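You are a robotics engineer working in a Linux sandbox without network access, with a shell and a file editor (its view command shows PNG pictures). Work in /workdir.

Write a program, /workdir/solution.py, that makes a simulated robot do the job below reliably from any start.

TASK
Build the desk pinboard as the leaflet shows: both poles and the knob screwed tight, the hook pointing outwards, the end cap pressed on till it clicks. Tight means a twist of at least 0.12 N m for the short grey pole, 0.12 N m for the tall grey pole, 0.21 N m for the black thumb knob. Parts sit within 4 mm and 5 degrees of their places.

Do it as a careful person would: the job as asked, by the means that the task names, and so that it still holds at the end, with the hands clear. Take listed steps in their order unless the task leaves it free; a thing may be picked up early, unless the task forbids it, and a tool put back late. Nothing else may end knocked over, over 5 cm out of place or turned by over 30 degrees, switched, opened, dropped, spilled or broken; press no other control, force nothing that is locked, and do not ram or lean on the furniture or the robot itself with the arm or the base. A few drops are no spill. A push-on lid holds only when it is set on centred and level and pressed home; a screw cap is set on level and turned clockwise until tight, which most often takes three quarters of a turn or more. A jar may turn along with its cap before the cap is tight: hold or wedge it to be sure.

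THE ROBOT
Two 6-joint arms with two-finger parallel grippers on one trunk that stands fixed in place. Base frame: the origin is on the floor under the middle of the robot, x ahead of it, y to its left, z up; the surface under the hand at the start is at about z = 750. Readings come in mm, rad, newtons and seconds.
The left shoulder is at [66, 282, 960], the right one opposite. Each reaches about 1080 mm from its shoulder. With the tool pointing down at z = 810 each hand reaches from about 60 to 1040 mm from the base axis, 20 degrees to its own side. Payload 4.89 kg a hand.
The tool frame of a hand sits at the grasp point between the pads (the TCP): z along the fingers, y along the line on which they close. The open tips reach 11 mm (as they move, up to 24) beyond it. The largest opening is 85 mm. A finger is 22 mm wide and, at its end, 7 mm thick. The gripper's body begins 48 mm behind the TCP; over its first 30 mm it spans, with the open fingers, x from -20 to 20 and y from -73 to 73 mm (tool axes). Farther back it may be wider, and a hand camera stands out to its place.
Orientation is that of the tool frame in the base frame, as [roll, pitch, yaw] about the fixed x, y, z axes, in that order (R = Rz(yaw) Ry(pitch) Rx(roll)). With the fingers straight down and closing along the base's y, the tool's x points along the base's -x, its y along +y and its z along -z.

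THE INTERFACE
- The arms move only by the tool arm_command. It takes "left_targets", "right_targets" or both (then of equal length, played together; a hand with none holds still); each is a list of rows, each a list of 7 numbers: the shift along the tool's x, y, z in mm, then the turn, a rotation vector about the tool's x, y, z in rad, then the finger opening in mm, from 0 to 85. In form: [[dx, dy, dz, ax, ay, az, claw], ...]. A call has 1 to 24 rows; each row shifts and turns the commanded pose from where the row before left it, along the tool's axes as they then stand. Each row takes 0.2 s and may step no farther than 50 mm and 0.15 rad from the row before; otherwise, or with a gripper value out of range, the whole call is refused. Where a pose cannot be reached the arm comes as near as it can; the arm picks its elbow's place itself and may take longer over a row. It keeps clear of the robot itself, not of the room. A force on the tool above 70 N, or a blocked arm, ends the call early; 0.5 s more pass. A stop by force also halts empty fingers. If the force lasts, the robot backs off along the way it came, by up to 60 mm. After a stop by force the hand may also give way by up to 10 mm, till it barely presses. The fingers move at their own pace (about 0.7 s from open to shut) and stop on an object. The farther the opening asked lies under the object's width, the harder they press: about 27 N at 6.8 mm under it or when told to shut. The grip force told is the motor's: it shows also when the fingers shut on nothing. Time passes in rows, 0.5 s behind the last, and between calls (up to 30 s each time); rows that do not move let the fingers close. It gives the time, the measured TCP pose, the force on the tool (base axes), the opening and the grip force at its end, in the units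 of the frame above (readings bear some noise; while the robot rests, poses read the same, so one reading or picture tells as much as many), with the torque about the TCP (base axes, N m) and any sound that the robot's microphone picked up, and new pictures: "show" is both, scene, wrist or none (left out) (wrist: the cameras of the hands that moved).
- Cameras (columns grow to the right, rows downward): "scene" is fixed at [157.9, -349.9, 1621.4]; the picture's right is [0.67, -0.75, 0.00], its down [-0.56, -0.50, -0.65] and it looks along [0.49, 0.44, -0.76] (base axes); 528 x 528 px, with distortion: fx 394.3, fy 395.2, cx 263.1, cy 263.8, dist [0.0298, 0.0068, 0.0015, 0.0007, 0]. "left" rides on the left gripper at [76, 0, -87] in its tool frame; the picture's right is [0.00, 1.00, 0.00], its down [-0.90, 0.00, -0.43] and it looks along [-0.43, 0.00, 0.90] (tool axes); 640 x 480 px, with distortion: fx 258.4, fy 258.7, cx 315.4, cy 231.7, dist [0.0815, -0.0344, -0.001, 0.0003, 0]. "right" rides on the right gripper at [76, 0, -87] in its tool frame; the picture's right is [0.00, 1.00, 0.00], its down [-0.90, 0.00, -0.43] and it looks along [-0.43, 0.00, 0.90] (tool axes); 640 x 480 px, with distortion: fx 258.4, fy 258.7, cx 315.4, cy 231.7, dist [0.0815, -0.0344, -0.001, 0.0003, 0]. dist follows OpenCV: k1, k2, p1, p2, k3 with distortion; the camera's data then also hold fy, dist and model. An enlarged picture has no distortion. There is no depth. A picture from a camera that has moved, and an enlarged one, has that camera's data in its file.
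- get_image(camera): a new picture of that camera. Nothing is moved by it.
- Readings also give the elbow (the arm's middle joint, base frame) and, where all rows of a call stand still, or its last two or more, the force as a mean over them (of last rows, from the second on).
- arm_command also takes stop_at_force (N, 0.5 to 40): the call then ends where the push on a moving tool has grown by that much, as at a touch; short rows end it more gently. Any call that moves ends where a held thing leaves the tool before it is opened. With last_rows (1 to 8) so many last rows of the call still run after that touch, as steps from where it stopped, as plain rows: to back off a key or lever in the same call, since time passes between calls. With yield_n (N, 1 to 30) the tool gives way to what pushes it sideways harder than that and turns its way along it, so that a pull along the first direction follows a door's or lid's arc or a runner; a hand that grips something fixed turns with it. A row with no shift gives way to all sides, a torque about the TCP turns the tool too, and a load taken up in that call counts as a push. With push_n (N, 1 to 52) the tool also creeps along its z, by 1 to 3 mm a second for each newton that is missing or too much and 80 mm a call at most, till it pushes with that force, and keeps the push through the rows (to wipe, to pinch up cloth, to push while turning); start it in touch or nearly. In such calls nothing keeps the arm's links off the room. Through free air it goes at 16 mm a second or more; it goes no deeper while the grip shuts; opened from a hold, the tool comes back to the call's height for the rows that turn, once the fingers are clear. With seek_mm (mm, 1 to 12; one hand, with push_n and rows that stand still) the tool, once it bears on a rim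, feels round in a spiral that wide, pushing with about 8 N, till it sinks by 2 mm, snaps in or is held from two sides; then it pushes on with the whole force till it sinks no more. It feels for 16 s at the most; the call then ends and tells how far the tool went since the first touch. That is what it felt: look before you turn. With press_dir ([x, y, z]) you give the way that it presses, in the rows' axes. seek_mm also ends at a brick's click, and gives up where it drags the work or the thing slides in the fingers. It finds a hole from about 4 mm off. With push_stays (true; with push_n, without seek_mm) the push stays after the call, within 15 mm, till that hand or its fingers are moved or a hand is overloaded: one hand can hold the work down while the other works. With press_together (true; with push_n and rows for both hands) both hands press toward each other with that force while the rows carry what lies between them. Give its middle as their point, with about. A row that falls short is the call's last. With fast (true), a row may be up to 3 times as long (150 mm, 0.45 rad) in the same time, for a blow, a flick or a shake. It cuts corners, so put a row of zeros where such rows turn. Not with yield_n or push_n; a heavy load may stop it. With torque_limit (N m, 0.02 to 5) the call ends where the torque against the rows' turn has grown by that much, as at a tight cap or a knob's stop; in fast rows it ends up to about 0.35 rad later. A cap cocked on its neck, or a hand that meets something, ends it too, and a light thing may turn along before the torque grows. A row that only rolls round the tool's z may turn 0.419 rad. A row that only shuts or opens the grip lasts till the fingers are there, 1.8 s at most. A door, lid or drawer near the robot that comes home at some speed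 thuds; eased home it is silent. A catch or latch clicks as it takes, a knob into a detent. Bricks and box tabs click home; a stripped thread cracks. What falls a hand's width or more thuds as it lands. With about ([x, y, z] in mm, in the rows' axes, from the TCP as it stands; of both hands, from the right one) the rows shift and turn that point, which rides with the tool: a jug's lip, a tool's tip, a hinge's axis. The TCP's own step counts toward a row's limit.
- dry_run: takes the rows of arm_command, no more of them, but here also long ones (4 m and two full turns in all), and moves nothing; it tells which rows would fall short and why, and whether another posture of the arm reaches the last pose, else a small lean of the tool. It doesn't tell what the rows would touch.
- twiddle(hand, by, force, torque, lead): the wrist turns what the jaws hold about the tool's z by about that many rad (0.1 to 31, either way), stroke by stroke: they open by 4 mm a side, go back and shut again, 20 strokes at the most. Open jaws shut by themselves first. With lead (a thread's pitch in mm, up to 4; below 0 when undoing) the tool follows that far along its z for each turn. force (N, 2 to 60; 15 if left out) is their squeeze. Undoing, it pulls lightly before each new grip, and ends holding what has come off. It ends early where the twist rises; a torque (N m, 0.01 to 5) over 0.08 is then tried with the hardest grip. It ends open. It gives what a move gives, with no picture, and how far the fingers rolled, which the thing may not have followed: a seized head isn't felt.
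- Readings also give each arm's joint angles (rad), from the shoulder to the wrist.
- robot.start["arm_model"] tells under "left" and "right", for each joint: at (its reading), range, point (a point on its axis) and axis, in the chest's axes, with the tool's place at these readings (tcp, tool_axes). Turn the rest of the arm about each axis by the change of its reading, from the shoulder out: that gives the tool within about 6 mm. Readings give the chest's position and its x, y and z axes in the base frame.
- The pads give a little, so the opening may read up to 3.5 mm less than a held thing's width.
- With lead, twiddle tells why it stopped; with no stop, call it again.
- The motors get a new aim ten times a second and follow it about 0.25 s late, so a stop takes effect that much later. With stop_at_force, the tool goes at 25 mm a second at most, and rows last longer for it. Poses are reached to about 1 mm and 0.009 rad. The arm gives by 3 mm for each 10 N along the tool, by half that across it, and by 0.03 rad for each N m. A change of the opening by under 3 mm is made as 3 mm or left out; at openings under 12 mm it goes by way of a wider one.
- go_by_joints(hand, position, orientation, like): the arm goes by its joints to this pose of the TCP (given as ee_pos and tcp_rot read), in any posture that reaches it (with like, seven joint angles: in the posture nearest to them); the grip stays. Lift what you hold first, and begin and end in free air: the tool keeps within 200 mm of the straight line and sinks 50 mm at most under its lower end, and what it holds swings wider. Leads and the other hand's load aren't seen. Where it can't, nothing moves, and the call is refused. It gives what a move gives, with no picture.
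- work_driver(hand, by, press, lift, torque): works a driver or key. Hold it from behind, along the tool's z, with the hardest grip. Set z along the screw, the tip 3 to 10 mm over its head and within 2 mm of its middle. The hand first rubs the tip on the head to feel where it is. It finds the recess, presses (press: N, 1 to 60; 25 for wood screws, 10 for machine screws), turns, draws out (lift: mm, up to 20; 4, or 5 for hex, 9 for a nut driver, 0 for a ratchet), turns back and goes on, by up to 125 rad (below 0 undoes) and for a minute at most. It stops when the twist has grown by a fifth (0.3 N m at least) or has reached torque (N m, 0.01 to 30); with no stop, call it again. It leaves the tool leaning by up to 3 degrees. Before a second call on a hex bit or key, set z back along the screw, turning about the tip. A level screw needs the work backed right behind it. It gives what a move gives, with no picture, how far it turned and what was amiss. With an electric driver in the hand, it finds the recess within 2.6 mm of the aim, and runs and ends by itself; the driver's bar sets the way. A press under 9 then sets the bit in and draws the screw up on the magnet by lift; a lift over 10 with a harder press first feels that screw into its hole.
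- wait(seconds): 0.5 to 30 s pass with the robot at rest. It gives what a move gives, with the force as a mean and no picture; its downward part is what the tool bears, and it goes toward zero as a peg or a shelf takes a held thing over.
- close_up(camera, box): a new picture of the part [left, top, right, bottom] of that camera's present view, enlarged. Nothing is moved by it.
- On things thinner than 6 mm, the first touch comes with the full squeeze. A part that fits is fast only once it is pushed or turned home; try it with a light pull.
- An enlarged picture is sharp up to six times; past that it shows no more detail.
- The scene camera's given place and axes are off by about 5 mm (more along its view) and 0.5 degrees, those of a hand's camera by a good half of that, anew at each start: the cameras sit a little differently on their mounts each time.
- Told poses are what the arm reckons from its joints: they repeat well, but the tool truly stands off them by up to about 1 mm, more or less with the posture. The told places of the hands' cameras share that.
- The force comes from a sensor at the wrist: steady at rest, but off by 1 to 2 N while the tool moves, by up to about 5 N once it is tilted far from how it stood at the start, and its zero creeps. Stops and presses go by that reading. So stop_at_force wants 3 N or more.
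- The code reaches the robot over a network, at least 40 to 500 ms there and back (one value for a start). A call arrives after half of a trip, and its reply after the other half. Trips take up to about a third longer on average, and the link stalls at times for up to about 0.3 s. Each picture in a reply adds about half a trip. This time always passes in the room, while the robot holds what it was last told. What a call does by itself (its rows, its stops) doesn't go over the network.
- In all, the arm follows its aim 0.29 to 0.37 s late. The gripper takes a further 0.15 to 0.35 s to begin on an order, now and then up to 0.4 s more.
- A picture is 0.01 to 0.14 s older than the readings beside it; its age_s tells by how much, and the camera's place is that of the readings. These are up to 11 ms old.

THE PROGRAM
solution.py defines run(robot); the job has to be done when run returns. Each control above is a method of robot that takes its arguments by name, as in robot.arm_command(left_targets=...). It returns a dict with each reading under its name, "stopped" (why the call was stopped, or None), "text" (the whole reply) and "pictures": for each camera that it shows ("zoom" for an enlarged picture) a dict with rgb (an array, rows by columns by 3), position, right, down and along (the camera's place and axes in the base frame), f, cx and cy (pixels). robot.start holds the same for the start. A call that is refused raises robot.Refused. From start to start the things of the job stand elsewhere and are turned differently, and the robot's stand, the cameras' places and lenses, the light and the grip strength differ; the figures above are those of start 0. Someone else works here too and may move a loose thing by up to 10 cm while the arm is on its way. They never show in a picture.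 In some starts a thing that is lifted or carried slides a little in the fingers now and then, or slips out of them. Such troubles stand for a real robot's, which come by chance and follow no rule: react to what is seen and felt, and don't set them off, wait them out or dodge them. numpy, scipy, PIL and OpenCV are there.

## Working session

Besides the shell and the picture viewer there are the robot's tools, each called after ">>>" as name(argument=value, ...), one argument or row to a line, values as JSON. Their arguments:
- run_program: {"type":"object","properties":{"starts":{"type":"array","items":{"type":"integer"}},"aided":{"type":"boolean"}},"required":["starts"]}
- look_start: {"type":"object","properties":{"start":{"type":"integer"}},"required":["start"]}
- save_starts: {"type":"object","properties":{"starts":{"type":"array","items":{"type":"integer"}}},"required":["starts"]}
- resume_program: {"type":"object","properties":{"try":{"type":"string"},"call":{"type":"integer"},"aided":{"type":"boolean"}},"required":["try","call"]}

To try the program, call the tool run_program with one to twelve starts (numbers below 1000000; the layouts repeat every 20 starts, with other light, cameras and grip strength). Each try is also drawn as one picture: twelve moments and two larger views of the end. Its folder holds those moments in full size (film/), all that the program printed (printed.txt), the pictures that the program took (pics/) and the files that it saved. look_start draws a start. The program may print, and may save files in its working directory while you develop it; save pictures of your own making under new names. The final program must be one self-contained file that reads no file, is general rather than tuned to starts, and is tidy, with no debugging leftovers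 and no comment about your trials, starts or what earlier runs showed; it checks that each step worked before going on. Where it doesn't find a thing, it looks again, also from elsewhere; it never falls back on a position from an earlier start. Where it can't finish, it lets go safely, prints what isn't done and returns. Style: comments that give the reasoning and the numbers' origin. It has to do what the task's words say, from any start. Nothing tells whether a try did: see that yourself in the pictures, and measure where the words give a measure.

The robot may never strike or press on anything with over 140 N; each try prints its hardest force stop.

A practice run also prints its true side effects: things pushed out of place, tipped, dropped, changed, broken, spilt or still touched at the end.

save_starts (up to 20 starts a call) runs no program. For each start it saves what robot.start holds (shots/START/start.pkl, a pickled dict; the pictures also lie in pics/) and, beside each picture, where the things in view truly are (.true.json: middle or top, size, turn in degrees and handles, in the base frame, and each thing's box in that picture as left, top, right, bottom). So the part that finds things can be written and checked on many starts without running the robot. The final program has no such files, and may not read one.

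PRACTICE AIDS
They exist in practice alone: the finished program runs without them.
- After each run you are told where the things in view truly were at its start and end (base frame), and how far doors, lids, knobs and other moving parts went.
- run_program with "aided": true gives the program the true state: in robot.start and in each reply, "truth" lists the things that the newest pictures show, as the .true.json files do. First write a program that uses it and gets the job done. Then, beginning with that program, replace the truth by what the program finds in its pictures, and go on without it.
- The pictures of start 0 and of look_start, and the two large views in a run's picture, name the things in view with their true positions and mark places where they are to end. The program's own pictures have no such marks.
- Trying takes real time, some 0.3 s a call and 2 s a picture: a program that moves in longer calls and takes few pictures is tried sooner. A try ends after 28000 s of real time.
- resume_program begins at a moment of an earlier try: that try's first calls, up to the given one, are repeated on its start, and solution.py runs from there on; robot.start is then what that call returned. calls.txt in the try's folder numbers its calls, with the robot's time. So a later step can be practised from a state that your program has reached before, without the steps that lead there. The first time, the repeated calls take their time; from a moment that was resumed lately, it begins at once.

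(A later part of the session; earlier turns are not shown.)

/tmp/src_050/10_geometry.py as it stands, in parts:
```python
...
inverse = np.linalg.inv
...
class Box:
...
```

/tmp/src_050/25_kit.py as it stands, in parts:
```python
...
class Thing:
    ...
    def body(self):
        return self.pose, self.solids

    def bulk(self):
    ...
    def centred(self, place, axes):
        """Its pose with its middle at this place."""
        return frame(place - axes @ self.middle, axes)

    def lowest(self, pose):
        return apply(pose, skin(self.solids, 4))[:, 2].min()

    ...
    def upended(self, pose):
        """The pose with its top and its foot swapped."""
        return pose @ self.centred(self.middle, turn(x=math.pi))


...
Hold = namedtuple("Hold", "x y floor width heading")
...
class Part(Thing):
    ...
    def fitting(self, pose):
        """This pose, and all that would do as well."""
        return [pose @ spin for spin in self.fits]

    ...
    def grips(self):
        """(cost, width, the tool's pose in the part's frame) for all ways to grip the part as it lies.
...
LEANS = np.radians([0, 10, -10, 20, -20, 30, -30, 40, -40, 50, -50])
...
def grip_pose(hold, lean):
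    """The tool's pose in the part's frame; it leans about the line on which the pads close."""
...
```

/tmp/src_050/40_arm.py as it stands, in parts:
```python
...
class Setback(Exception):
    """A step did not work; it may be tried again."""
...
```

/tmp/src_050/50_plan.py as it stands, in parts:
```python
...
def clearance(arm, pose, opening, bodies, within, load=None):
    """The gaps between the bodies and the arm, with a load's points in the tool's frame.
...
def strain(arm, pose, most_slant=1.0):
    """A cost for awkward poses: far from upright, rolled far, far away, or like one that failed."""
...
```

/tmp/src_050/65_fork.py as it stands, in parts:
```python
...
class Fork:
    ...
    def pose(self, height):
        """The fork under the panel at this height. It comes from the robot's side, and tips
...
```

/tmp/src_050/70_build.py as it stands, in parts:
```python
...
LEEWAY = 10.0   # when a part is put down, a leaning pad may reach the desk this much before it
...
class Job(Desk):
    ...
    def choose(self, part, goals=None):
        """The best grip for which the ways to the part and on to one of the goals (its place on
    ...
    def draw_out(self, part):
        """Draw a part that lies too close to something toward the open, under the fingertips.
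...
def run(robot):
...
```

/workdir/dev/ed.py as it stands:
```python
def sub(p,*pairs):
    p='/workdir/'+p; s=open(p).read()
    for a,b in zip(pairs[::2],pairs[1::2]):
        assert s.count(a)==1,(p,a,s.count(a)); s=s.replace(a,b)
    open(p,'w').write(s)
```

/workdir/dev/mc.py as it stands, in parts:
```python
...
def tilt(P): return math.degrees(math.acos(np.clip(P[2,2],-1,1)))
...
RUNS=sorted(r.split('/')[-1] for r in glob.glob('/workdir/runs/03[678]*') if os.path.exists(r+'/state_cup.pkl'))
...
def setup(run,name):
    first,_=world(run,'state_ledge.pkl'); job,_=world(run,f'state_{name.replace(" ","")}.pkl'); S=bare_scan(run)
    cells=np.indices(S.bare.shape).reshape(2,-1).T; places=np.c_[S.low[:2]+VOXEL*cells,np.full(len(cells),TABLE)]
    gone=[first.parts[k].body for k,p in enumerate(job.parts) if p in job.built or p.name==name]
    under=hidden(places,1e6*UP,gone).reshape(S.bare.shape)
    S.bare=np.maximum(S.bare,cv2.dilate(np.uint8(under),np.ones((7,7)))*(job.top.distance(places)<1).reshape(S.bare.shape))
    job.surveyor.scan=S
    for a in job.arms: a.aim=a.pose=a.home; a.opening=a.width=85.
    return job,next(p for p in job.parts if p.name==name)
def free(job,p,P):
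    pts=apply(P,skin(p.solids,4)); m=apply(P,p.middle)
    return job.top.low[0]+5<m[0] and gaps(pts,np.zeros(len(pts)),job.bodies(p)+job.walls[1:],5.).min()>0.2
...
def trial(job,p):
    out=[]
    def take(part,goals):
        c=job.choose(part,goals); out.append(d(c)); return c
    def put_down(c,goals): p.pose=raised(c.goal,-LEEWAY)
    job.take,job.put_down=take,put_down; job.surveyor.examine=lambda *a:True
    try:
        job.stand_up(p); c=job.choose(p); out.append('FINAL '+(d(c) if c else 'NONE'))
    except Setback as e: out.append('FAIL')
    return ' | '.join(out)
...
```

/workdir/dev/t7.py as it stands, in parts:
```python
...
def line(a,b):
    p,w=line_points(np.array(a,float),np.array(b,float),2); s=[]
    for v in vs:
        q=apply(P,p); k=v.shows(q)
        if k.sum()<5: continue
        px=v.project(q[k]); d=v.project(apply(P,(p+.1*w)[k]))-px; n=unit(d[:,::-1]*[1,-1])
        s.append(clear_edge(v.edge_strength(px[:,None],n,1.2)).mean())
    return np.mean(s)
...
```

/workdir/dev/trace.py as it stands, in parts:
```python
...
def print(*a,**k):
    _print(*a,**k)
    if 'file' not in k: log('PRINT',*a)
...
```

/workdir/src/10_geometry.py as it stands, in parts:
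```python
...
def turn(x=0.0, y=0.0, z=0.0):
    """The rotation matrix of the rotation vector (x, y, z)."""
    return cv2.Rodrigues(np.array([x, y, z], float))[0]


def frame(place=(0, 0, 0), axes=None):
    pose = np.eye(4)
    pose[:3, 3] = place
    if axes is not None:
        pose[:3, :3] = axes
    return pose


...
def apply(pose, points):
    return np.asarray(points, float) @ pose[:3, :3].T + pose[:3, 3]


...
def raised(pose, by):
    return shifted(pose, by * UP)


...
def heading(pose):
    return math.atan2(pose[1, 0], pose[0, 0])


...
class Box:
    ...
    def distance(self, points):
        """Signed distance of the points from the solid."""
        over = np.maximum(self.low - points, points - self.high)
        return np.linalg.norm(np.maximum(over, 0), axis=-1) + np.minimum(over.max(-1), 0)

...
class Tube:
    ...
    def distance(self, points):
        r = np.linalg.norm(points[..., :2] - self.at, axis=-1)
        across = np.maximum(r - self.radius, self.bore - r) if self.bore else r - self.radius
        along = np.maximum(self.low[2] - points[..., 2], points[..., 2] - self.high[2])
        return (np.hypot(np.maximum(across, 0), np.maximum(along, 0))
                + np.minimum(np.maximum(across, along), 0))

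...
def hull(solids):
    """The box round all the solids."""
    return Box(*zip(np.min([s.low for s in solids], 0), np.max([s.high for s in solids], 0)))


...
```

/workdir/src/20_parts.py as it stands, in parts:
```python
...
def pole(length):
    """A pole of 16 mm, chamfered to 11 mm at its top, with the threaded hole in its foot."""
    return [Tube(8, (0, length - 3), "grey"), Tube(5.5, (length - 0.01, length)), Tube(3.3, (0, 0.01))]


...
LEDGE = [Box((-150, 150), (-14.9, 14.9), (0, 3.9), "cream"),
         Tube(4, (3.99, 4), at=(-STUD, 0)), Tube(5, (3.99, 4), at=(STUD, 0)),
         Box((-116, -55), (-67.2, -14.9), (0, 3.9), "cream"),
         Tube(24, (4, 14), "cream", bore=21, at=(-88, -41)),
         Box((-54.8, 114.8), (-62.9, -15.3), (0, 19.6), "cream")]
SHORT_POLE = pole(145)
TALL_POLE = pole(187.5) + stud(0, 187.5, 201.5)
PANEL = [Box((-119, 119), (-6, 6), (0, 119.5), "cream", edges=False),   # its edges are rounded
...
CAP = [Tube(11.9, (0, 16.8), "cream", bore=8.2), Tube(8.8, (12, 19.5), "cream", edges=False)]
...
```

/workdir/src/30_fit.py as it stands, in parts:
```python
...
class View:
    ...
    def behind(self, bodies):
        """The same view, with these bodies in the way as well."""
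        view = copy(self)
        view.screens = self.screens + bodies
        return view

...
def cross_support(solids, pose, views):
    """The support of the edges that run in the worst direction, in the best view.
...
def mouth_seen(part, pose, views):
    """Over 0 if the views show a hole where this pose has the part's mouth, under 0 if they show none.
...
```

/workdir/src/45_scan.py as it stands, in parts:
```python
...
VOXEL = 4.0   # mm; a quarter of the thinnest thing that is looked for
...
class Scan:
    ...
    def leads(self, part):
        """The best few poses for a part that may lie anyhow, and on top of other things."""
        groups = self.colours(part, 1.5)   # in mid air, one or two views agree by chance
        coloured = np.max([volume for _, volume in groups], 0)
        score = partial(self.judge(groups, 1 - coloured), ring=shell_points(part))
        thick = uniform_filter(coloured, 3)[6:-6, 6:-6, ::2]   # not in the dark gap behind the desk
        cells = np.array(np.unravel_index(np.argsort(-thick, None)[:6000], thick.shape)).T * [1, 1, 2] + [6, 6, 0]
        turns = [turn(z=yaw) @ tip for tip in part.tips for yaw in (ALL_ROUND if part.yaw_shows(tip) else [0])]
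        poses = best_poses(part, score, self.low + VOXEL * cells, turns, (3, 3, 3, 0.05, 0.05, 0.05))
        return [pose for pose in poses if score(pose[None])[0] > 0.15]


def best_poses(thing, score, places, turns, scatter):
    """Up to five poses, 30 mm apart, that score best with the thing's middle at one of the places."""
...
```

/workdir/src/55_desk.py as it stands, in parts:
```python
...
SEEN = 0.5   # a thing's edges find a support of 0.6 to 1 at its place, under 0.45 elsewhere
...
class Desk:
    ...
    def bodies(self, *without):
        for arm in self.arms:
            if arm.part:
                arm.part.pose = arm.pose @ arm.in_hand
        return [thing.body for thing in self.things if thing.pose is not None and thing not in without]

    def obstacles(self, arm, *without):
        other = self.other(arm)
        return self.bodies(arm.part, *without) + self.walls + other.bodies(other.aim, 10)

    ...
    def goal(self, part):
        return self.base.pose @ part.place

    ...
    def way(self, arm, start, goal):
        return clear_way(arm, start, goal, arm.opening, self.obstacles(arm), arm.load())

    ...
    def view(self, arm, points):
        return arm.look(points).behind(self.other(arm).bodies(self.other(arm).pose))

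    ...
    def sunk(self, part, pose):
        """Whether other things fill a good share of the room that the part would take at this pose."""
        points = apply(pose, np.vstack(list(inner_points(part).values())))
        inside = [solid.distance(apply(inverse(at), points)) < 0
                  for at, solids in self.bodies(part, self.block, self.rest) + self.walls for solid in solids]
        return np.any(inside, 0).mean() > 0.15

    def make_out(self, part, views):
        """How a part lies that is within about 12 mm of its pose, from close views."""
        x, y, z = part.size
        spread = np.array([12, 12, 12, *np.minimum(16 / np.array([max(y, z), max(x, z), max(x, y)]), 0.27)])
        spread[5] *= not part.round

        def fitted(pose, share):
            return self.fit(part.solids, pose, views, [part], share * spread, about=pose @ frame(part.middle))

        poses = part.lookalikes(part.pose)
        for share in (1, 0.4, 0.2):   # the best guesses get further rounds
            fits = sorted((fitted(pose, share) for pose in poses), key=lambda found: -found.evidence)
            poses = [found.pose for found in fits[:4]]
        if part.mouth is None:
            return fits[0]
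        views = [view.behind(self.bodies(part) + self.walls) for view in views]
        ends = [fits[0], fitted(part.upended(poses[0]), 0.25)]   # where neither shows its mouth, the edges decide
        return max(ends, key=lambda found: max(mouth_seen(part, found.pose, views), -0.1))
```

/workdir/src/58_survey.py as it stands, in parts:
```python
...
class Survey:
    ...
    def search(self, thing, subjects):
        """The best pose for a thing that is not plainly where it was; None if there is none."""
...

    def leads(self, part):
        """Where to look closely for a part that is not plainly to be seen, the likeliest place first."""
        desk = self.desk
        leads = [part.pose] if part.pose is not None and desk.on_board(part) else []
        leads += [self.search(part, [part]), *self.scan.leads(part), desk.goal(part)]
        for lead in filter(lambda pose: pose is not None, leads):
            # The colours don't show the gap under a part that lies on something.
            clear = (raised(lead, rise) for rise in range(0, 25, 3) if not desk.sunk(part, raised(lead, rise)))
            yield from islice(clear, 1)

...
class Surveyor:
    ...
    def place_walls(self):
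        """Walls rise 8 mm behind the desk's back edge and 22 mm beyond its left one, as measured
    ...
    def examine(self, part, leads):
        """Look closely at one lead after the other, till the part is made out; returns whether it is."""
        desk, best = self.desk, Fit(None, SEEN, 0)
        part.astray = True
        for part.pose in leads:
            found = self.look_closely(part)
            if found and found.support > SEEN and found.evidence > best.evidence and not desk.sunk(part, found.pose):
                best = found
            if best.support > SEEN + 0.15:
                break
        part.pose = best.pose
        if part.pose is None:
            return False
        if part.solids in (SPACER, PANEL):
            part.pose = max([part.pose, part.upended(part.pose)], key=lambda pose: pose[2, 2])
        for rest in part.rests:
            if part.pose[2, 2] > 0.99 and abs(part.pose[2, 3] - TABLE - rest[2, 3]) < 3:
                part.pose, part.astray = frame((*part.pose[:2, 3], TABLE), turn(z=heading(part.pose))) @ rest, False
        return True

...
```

View /workdir/pics/a.png

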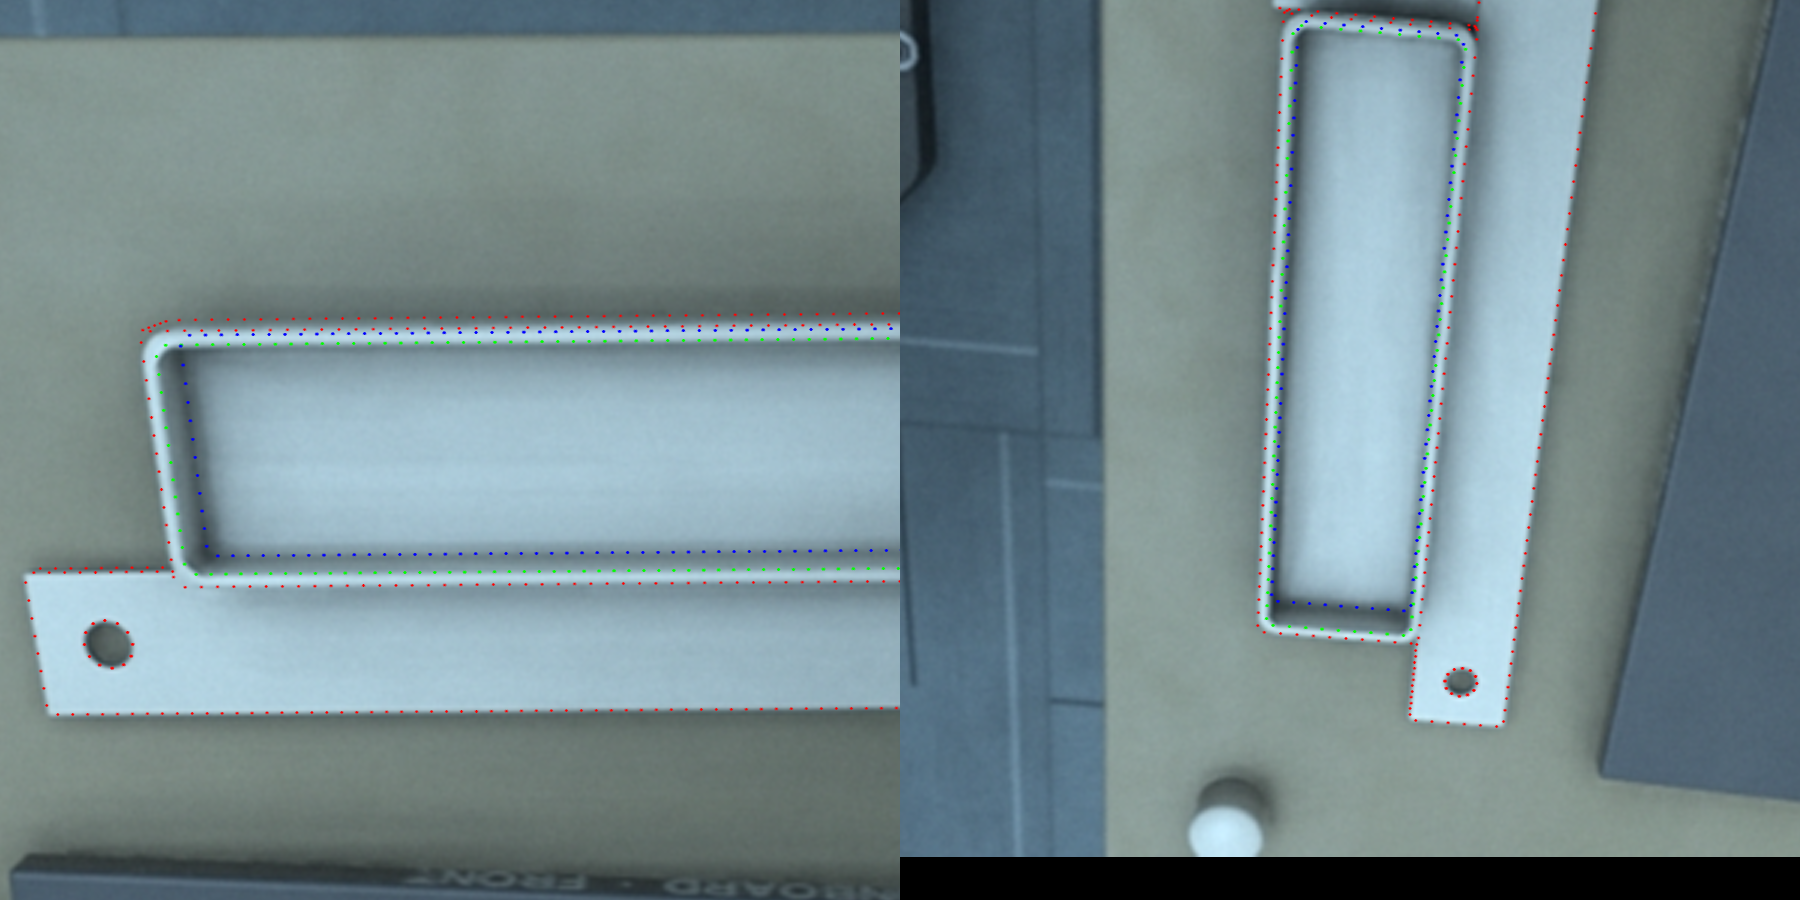

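```bash
cd /workdir && grep -n "^LEDGE\|^class Thing" src/*.py && PYTHONPATH=dev python - <<'E'
from ed import sub
sub('src/55_desk.py','''        """How a part lies that is within about 12 mm of its pose, from close views."""
''','''        """How a part lies that is within about 12 mm of its pose, from close views; None if it is not there."""
''','''        if part.mouth is None:
            return fits[0]
        views = [view.behind(self.bodies(part) + self.walls) for view in views]
        ends = [fits[0], fitted(part.upended(poses[0]), 0.25)]   # where neither shows its mouth, the edges decide
        return max(ends, key=lambda found: max(mouth_seen(part, found.pose, views), -0.1))
''','''        best, views = fits[0], [view.behind(self.bodies(part) + self.walls) for view in views]
        if part.mouth is not None:   # where neither end shows it, the edges decide
            best = max([best, fitted(part.upended(best.pose), 0.25)],
                       key=lambda found: max(mouth_seen(part, found.pose, views), -0.1))
        there = best.support > SEEN and cross_support(part.solids, best.pose, views) > 0.2
        return best if there and not self.sunk(part, best.pose) else None
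''')
sub('src/58_survey.py','''            if found and found.support > SEEN and found.evidence > best.evidence and not desk.sunk(part, found.pose):
''','''            if found and found.evidence > best.evidence:
''','''        leads += [self.search(part, [part]), *self.scan.leads(part), desk.goal(part)]
''','''        leads += [self.search(part, [part]), *self.scan.leads(part, desk.bodies(part) + desk.walls[:1]),
                  desk.goal(part)]
        if part.solids is CAP:   # its colour does not show in the ledge's ring and tray
            leads += [desk.parts[0].pose @ frame((x, -40, 4)) for x in (-88, *range(-38, 101, 23))]
''')
sub('src/45_scan.py','''    def leads(self, part):
        """The best few poses for a part that may lie anyhow, and on top of other things."""
''','''    def leads(self, part, bodies):
        """The best few poses for a part that may lie anyhow, on any of the bodies."""
''','''        cells = np.array(np.unravel_index(np.argsort(-thick, None)[:6000], thick.shape)).T * [1, 1, 2] + [6, 6, 0]
''','''        cells = np.array(np.unravel_index(np.argsort(-thick, None)[:200000], thick.shape)).T * [1, 1, 2] + [6, 6, 0]
        places = self.low + VOXEL * cells
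        room = np.min([hull(solids).distance(apply(inverse(pose), places)) for pose, solids in bodies], 0)
        places = places[room < part.size.max() / 2 + VOXEL][:6000]
''','''best_poses(part, score, self.low + VOXEL * cells, turns,''','''best_poses(part, score, places, turns,''')
sub('src/20_parts.py','''SHORT_POLE = pole(145)
''','''# The tray's inner edges are faint, so it is fitted as a block. But things may fall into it.
OPEN_LEDGE = LEDGE[:-1] + [Box((-54.8, 114.8), (-62.9, -15.3), (0, 3)),
                           *(Box((x, x + 3), (-62.9, -15.3), (0, 19.6)) for x in (-54.8, 111.8)),
                           *(Box((-54.8, 114.8), (y, y + 3), (0, 19.6)) for y in (-62.9, -18.3))]
SHORT_POLE = pole(145)
''')
sub('src/25_kit.py','''        return self.pose, self.solids
''','''        return self.pose, OPEN_LEDGE if self.solids is LEDGE else self.solids
''')
E
sed -n '/def grips/,/^LEANS/p' src/25_kit.py; grep -n "\.body" src/*.py; cat src/65_fork.py | grep -n "go(\|travel("
```

```text
src/20_parts.py:25:LEDGE = [Box((-150, 150), (-14.9, 14.9), (0, 3.9), "cream"),
src/25_kit.py:9:class Thing:
    def grips(self):
        """(cost, width, the tool's pose in the part's frame) for all ways to grip the part as it lies.

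        A part that is to be screwed is best held along its axis, since it needs no new grip then.
        A fallen one can be stood up by a hand that leans one way as it takes it, and then the other way.
        """
        if not self.fallen():
            for hold, lean in product(self.holds, LEANS):
                yield abs(lean) * (3 if self.twist else 1), hold.width, grip_pose(hold, lean)
            return
        ground = max(self.lowest(self.pose), TABLE) + 1.5
        for point, way, width in self.pinches():
            if abs(way[2]) < 0.75:
                level = unit(np.cross(way, UP))
                line = frame(apply(self.pose, point), np.array([level, way, np.cross(level, way)]).T)
                depths = {min(depth, line[2, 3] - ground) for depth in (12, 6)}
                # Deep in the pads and just over its middle, a part is held most safely.
                price = np.linalg.norm(point - self.middle * [1, 1, 1.14]) / self.size.max() + abs(way[2])
                for depth, side, lean in product(depths, (0, math.pi), LEANS):
                    grip = grip_pose(Hold(0, 0, -depth, width, side), lean)
                    yield price + (12 - depth) / 30, width, inverse(self.pose) @ line @ grip


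LEANS = np.radians([0, 10, -10, 20, -20, 30, -30, 40, -40, 50, -50])
src/45_scan.py:153:            cover = cv2.dilate(np.uint8(tints.covered([thing.body])), np.ones((3, 3))) > 0
src/55_desk.py:30:        return [thing.body for thing in self.things if thing.pose is not None and thing not in without]
src/62_witness.py:22:        screens, held = desk.bodies(self.part) + other.bodies(other.aim), [self.part.body] * bool(other.part)
98:        self.desk.go(arm, under @ frame((0, 0, -45)))
```

```bash
cd /workdir && PYTHONPATH=dev python - <<'E'
from ed import sub
sub('src/58_survey.py','''desk.parts[0].pose @ frame((x, -40, 4))''','''desk.goal(desk.parts[0]) @ frame((x, -40, 4))''')
sub('src/25_kit.py','''                depths = {min(depth, line[2, 3] - ground) for depth in (12, 6)}
                # Deep in the pads and just over its middle, a part is held most safely.
                price = np.linalg.norm(point - self.middle * [1, 1, 1.14]) / self.size.max() + abs(way[2])
                for depth, side, lean in product(depths, (0, math.pi), LEANS):
                    grip = grip_pose(Hold(0, 0, -depth, width, side), lean)
                    yield price + (12 - depth) / 30, width, inverse(self.pose) @ line @ grip
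''','''                # Deep in the pads and just over its middle, a part is held most safely.
                price = np.linalg.norm(point - self.middle * [1, 1, 1.14]) / self.size.max() + abs(way[2])
                depths = {min(depth, line[2, 3] - ground): extra for depth, extra in ((1, 4), (6, 0), (12, 0))}
                for depth, side, lean in product(depths, (0, math.pi), LEANS):
                    grip = grip_pose(Hold(0, 0, -depth, width, side), lean)
                    yield price + depths[depth] + (12 - depth) / 30, width, inverse(self.pose) @ line @ grip
''')
sub('dev/mc.py','''    job.surveyor.scan=S
''','''    job.surveyor.scan=S
    job.top.high[:2]=round((job.top.high[0]-925)/50)*50+927.4,round((job.top.high[1]-580)/50)*50+579.2; job.surveyor.place_walls()
''','''    job.take,job.put_down=take,put_down;''','''    def draw_out(part): out.append('DRAW'); raise Setback()
    job.draw_out=draw_out
    job.take,job.put_down=take,put_down;''')
E
cd dev && cat > mc2.py <<'E'
# mc2.py SEED COUNT [names]: parts in the ledge's ring or tray
from mc import *
def nook(job,p,rng):
    L=job.goal(job.parts[0]); ring=rng.uniform()<.4 and p.name!='hook'
    tips={'end cap':[turn(y=1.6),turn(y=1.6),turn(y=math.pi),turn()],'knob':[turn(y=.9),turn(y=math.pi),turn(y=1.57),turn()],'hook':[turn(x=1.57),turn(x=-1.57),turn()]}.get(p.name,[turn(y=math.pi/2)])
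    tip=tips[rng.integers(len(tips))]
    for k in range(4000):
        at=np.array([-88,-41,0])+rng.uniform(-10,10,3) if ring else np.array([rng.uniform(-45,105),rng.uniform(-52,-26),0])
        P=p.centred(apply(L,at),turn(z=rng.uniform(0,6.28))@tip); P=raised(P,L[2,3]+4.3-p.lowest(P))
        if free(job,p,P): return P,'ring' if ring else 'tray'
        if k==2000: ring=False
if __name__=='__main__':
    seed,count=map(int,sys.argv[1:3]); names=sys.argv[3].split(',') if len(sys.argv)>3 else ['end cap','spacer','end cap','hook','knob']
    for k in range(seed,seed+count):
        rng=np.random.default_rng(k); run=RUNS[rng.integers(len(RUNS))]; name=names[k%len(names)]
        job,p=setup(run,name); p.pose,how=nook(job,p,rng); p.astray=True; t0=time.time(); rel=inverse(job.base.pose)@p.pose
        print(f'{k} {run[4:]} base{math.degrees(heading(job.base.pose)):.0f} {name} {how} t{tilt(p.pose):.0f} axis{math.degrees(math.atan2(rel[1,2],rel[0,2])):.0f} at{apply(rel,p.middle).round()}','::',trial(job,p),f'{time.time()-t0:.0f}s',flush=True)
E
(timeout 560 python mc2.py 0 20 > /tmp/a.txt &  timeout 560 python mc2.py 20 20 > /tmp/b.txt; wait); cat /tmp/a.txt /tmp/b.txt
```

```text
0 start122 base-90 end cap ring t180 axis67 at[-86. -36.  28.] :: l w24/46 take50 put42 ->[451. 124.] t90 | r w24/46 take50 put40 ->[444. 122.] t0 | FINAL l w24/46 take0 put0 ->[596. 178.] t0 53s
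1 start96 base-87 spacer tray t90 axis11 at[ 36. -43.  30.] :: l w24/46 take48 put50 ->[632. 126.] t0 | FINAL l w24/46 take0 put0 ->[787.  21.] t0 55s
2 start122 base-90 end cap ring t92 axis-29 at[-87. -48.  30.] :: l w24/46 take52 put42 ->[444. 138.] t0 | FINAL l w24/46 take0 put0 ->[596. 178.] t0 23s
3 start122 base-90 hook tray t90 axis-93 at[ 50. -44.  32.] :: r w73/85 take40 put50 ->[467. -30.] t0 | FINAL l w73/85 take0 put0 ->[596. 178.] t0 8s
4 start120 base-89 knob tray t0 axis0 at[ 86. -38.  29.] :: FINAL NONE 6s
5 start120 base-89 end cap tray t0 axis0 at[ 32. -45.  28.] :: FINAL r w24/46 take20 put20 ->[688. 108.] t0 4s
6 start112 base-93 spacer tray t90 axis178 at[  6. -44.  30.] :: l w45/67 take25 put0 ->[605.  41.] t90 | r w24/46 take40 put50 ->[588.  42.] t0 | FINAL r w24/46 take0 put0 ->[ 734. -106.] t0 313s
7 start125 base-90 end cap tray t180 axis-162 at[ 71. -46.  28.] :: DRAW | FAIL 2s
8 start120 base-89 hook tray t90 axis79 at[ 23. -36.  32.] :: r w73/85 take30 put30 ->[563. -37.] t90 | l w73/85 take50 put40 ->[552. -18.] t0 | FINAL l w73/85 take0 put0 ->[688. 108.] t0 50s
9 start112 base-93 knob ring t0 axis0 at[-84. -40.  29.] :: FINAL NONE 6s
10 start121 base-92 end cap ring t0 axis0 at[-84. -34.  28.] :: FINAL NONE 7s
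20 start123 base-80 end cap tray t92 axis-133 at[-27. -38.  30.] :: DRAW | FAIL 5s
21 start106 base-90 spacer tray t90 axis170 at[ 83. -34.  30.] :: r w45/67 take20 put5 ->[601. -73.] t90 | l w24/46 take40 put50 ->[584. -74.] t0 | FINAL r w24/46 take0 put0 ->[736. -86.] t0 439s
```

```bash
cd /workdir/dev && cat > t7.py <<'E'
from mc2 import *
for k in (7,20):
    names=['end cap','spacer','end cap','hook','knob']
    rng=np.random.default_rng(k); run=RUNS[rng.integers(len(RUNS))]; name=names[k%len(names)]
    job,p=setup(run,name); p.pose,how=nook(job,p,rng); p.astray=True
    res=[]
    for arm in job.arms:
        bodies=job.obstacles(arm,p)
        for price,w,g in p.grips():
            for spin in p.spins:
                T=p.pose@spin@g
                if strain(arm,T)==math.inf: continue
                r=clearance(arm,T,w+9,bodies,12.).min()
                res.append((round(r,1),arm.hand,round(price,1),w,round(180-tilt(T)),apply(inverse(job.base.pose),T[:3,3]).round(),(job.base.pose[:3,:3].T@T[:3,1]).round(2)))
    res.sort(key=lambda r:-r[0]); print(k,job.base.pose[:3,3],len(res)); print(*res[:6],sep='\n')
    print(bool(job.choose(p,[raised(p.pose,LEEWAY)])),bool(job.choose(p,p.fitting(raised(p.pose,LEEWAY)))),bool(job.choose(p,p.fitting(raised(p.pose,30)))))
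E
python t7.py
```

```text
7 [673.02  74.86 750.  ] 6734
(np.float64(12.0), 'left', np.float64(5.0), 24, 40, array([ 72., -54.,  65.]), array([ 1.  ,  0.05, -0.  ]))
(np.float64(12.0), 'left', np.float64(5.0), 24, 40, array([ 72., -54.,  65.]), array([-1.  , -0.05,  0.  ]))
(np.float64(12.0), 'left', np.float64(5.0), 24, 50, array([ 72., -56.,  64.]), array([ 1.  ,  0.05, -0.  ]))
(np.float64(12.0), 'left', np.float64(5.0), 24, 50, array([ 72., -56.,  64.]), array([-1.  , -0.05,  0.  ]))
(np.float64(12.0), 'left', np.float64(5.0), 24, 40, array([ 72., -54.,  65.]), array([ 1.  ,  0.05, -0.  ]))
(np.float64(12.0), 'left', np.float64(5.0), 24, 40, array([ 72., -54.,  65.]), array([-1.  , -0.05,  0.  ]))
False True True
20 [713.01 -23.19 750.  ] 4738
(np.float64(-0.0), 'left', np.float64(4.5), np.float64(19.5), 55, array([-17., -48.,  52.]), array([-0.68, -0.73, -0.03]))
(np.float64(-0.0), 'left', np.float64(4.5), np.float64(19.5), 55, array([-17., -48.,  52.]), array([0.68, 0.73, 0.03]))
(np.float64(-0.0), 'right', np.float64(4.5), np.float64(19.5), 55, array([-17., -48.,  52.]), array([-0.68, -0.73, -0.03]))
(np.float64(-0.0), 'right', np.float64(4.5), np.float64(19.5), 55, array([-17., -48.,  52.]), array([0.68, 0.73, 0.03]))
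(np.float64(-0.1), 'left', np.float64(4.4), 24, 50, array([-34., -47.,  53.]), array([-0.73,  0.68,  0.  ]))
(np.float64(-0.1), 'right', np.float64(4.4), 24, 50, array([-34., -47.,  53.]), array([ 0.73, -0.68, -0.  ]))
False False False
```

```bash
cd /workdir && ls && wc -l src/* && cat build.sh && ls runs | tail -20
```

```text
build.sh
dev
pics
runs
shots
solution.py
src
start0
tab.py
    19 src/00_head.py
   232 src/10_geometry.py
    85 src/20_parts.py
   185 src/25_kit.py
   266 src/30_fit.py
   209 src/40_arm.py
   224 src/45_scan.py
   141 src/50_plan.py
   201 src/55_desk.py
   227 src/58_survey.py
    93 src/62_witness.py
   121 src/65_fork.py
   518 src/70_build.py
  2521 total
#!/bin/sh
# usage: build.sh [extra files]; concatenates the sources (and extras) into solution.py
cd /workdir; cat src/*.py "$@" > solution.py; python3 -c "import ast;ast.parse(open('solution.py').read())"
049_start213
050_start216
050_start218
050_start226
050_start230
050_start231
050_start234
051_start221
051_start223
051_start228
051_start232
051_start237
051_start239
052_start232
053_start200
054_start201
055_start0
055_start1
055_start232
055_start8
```

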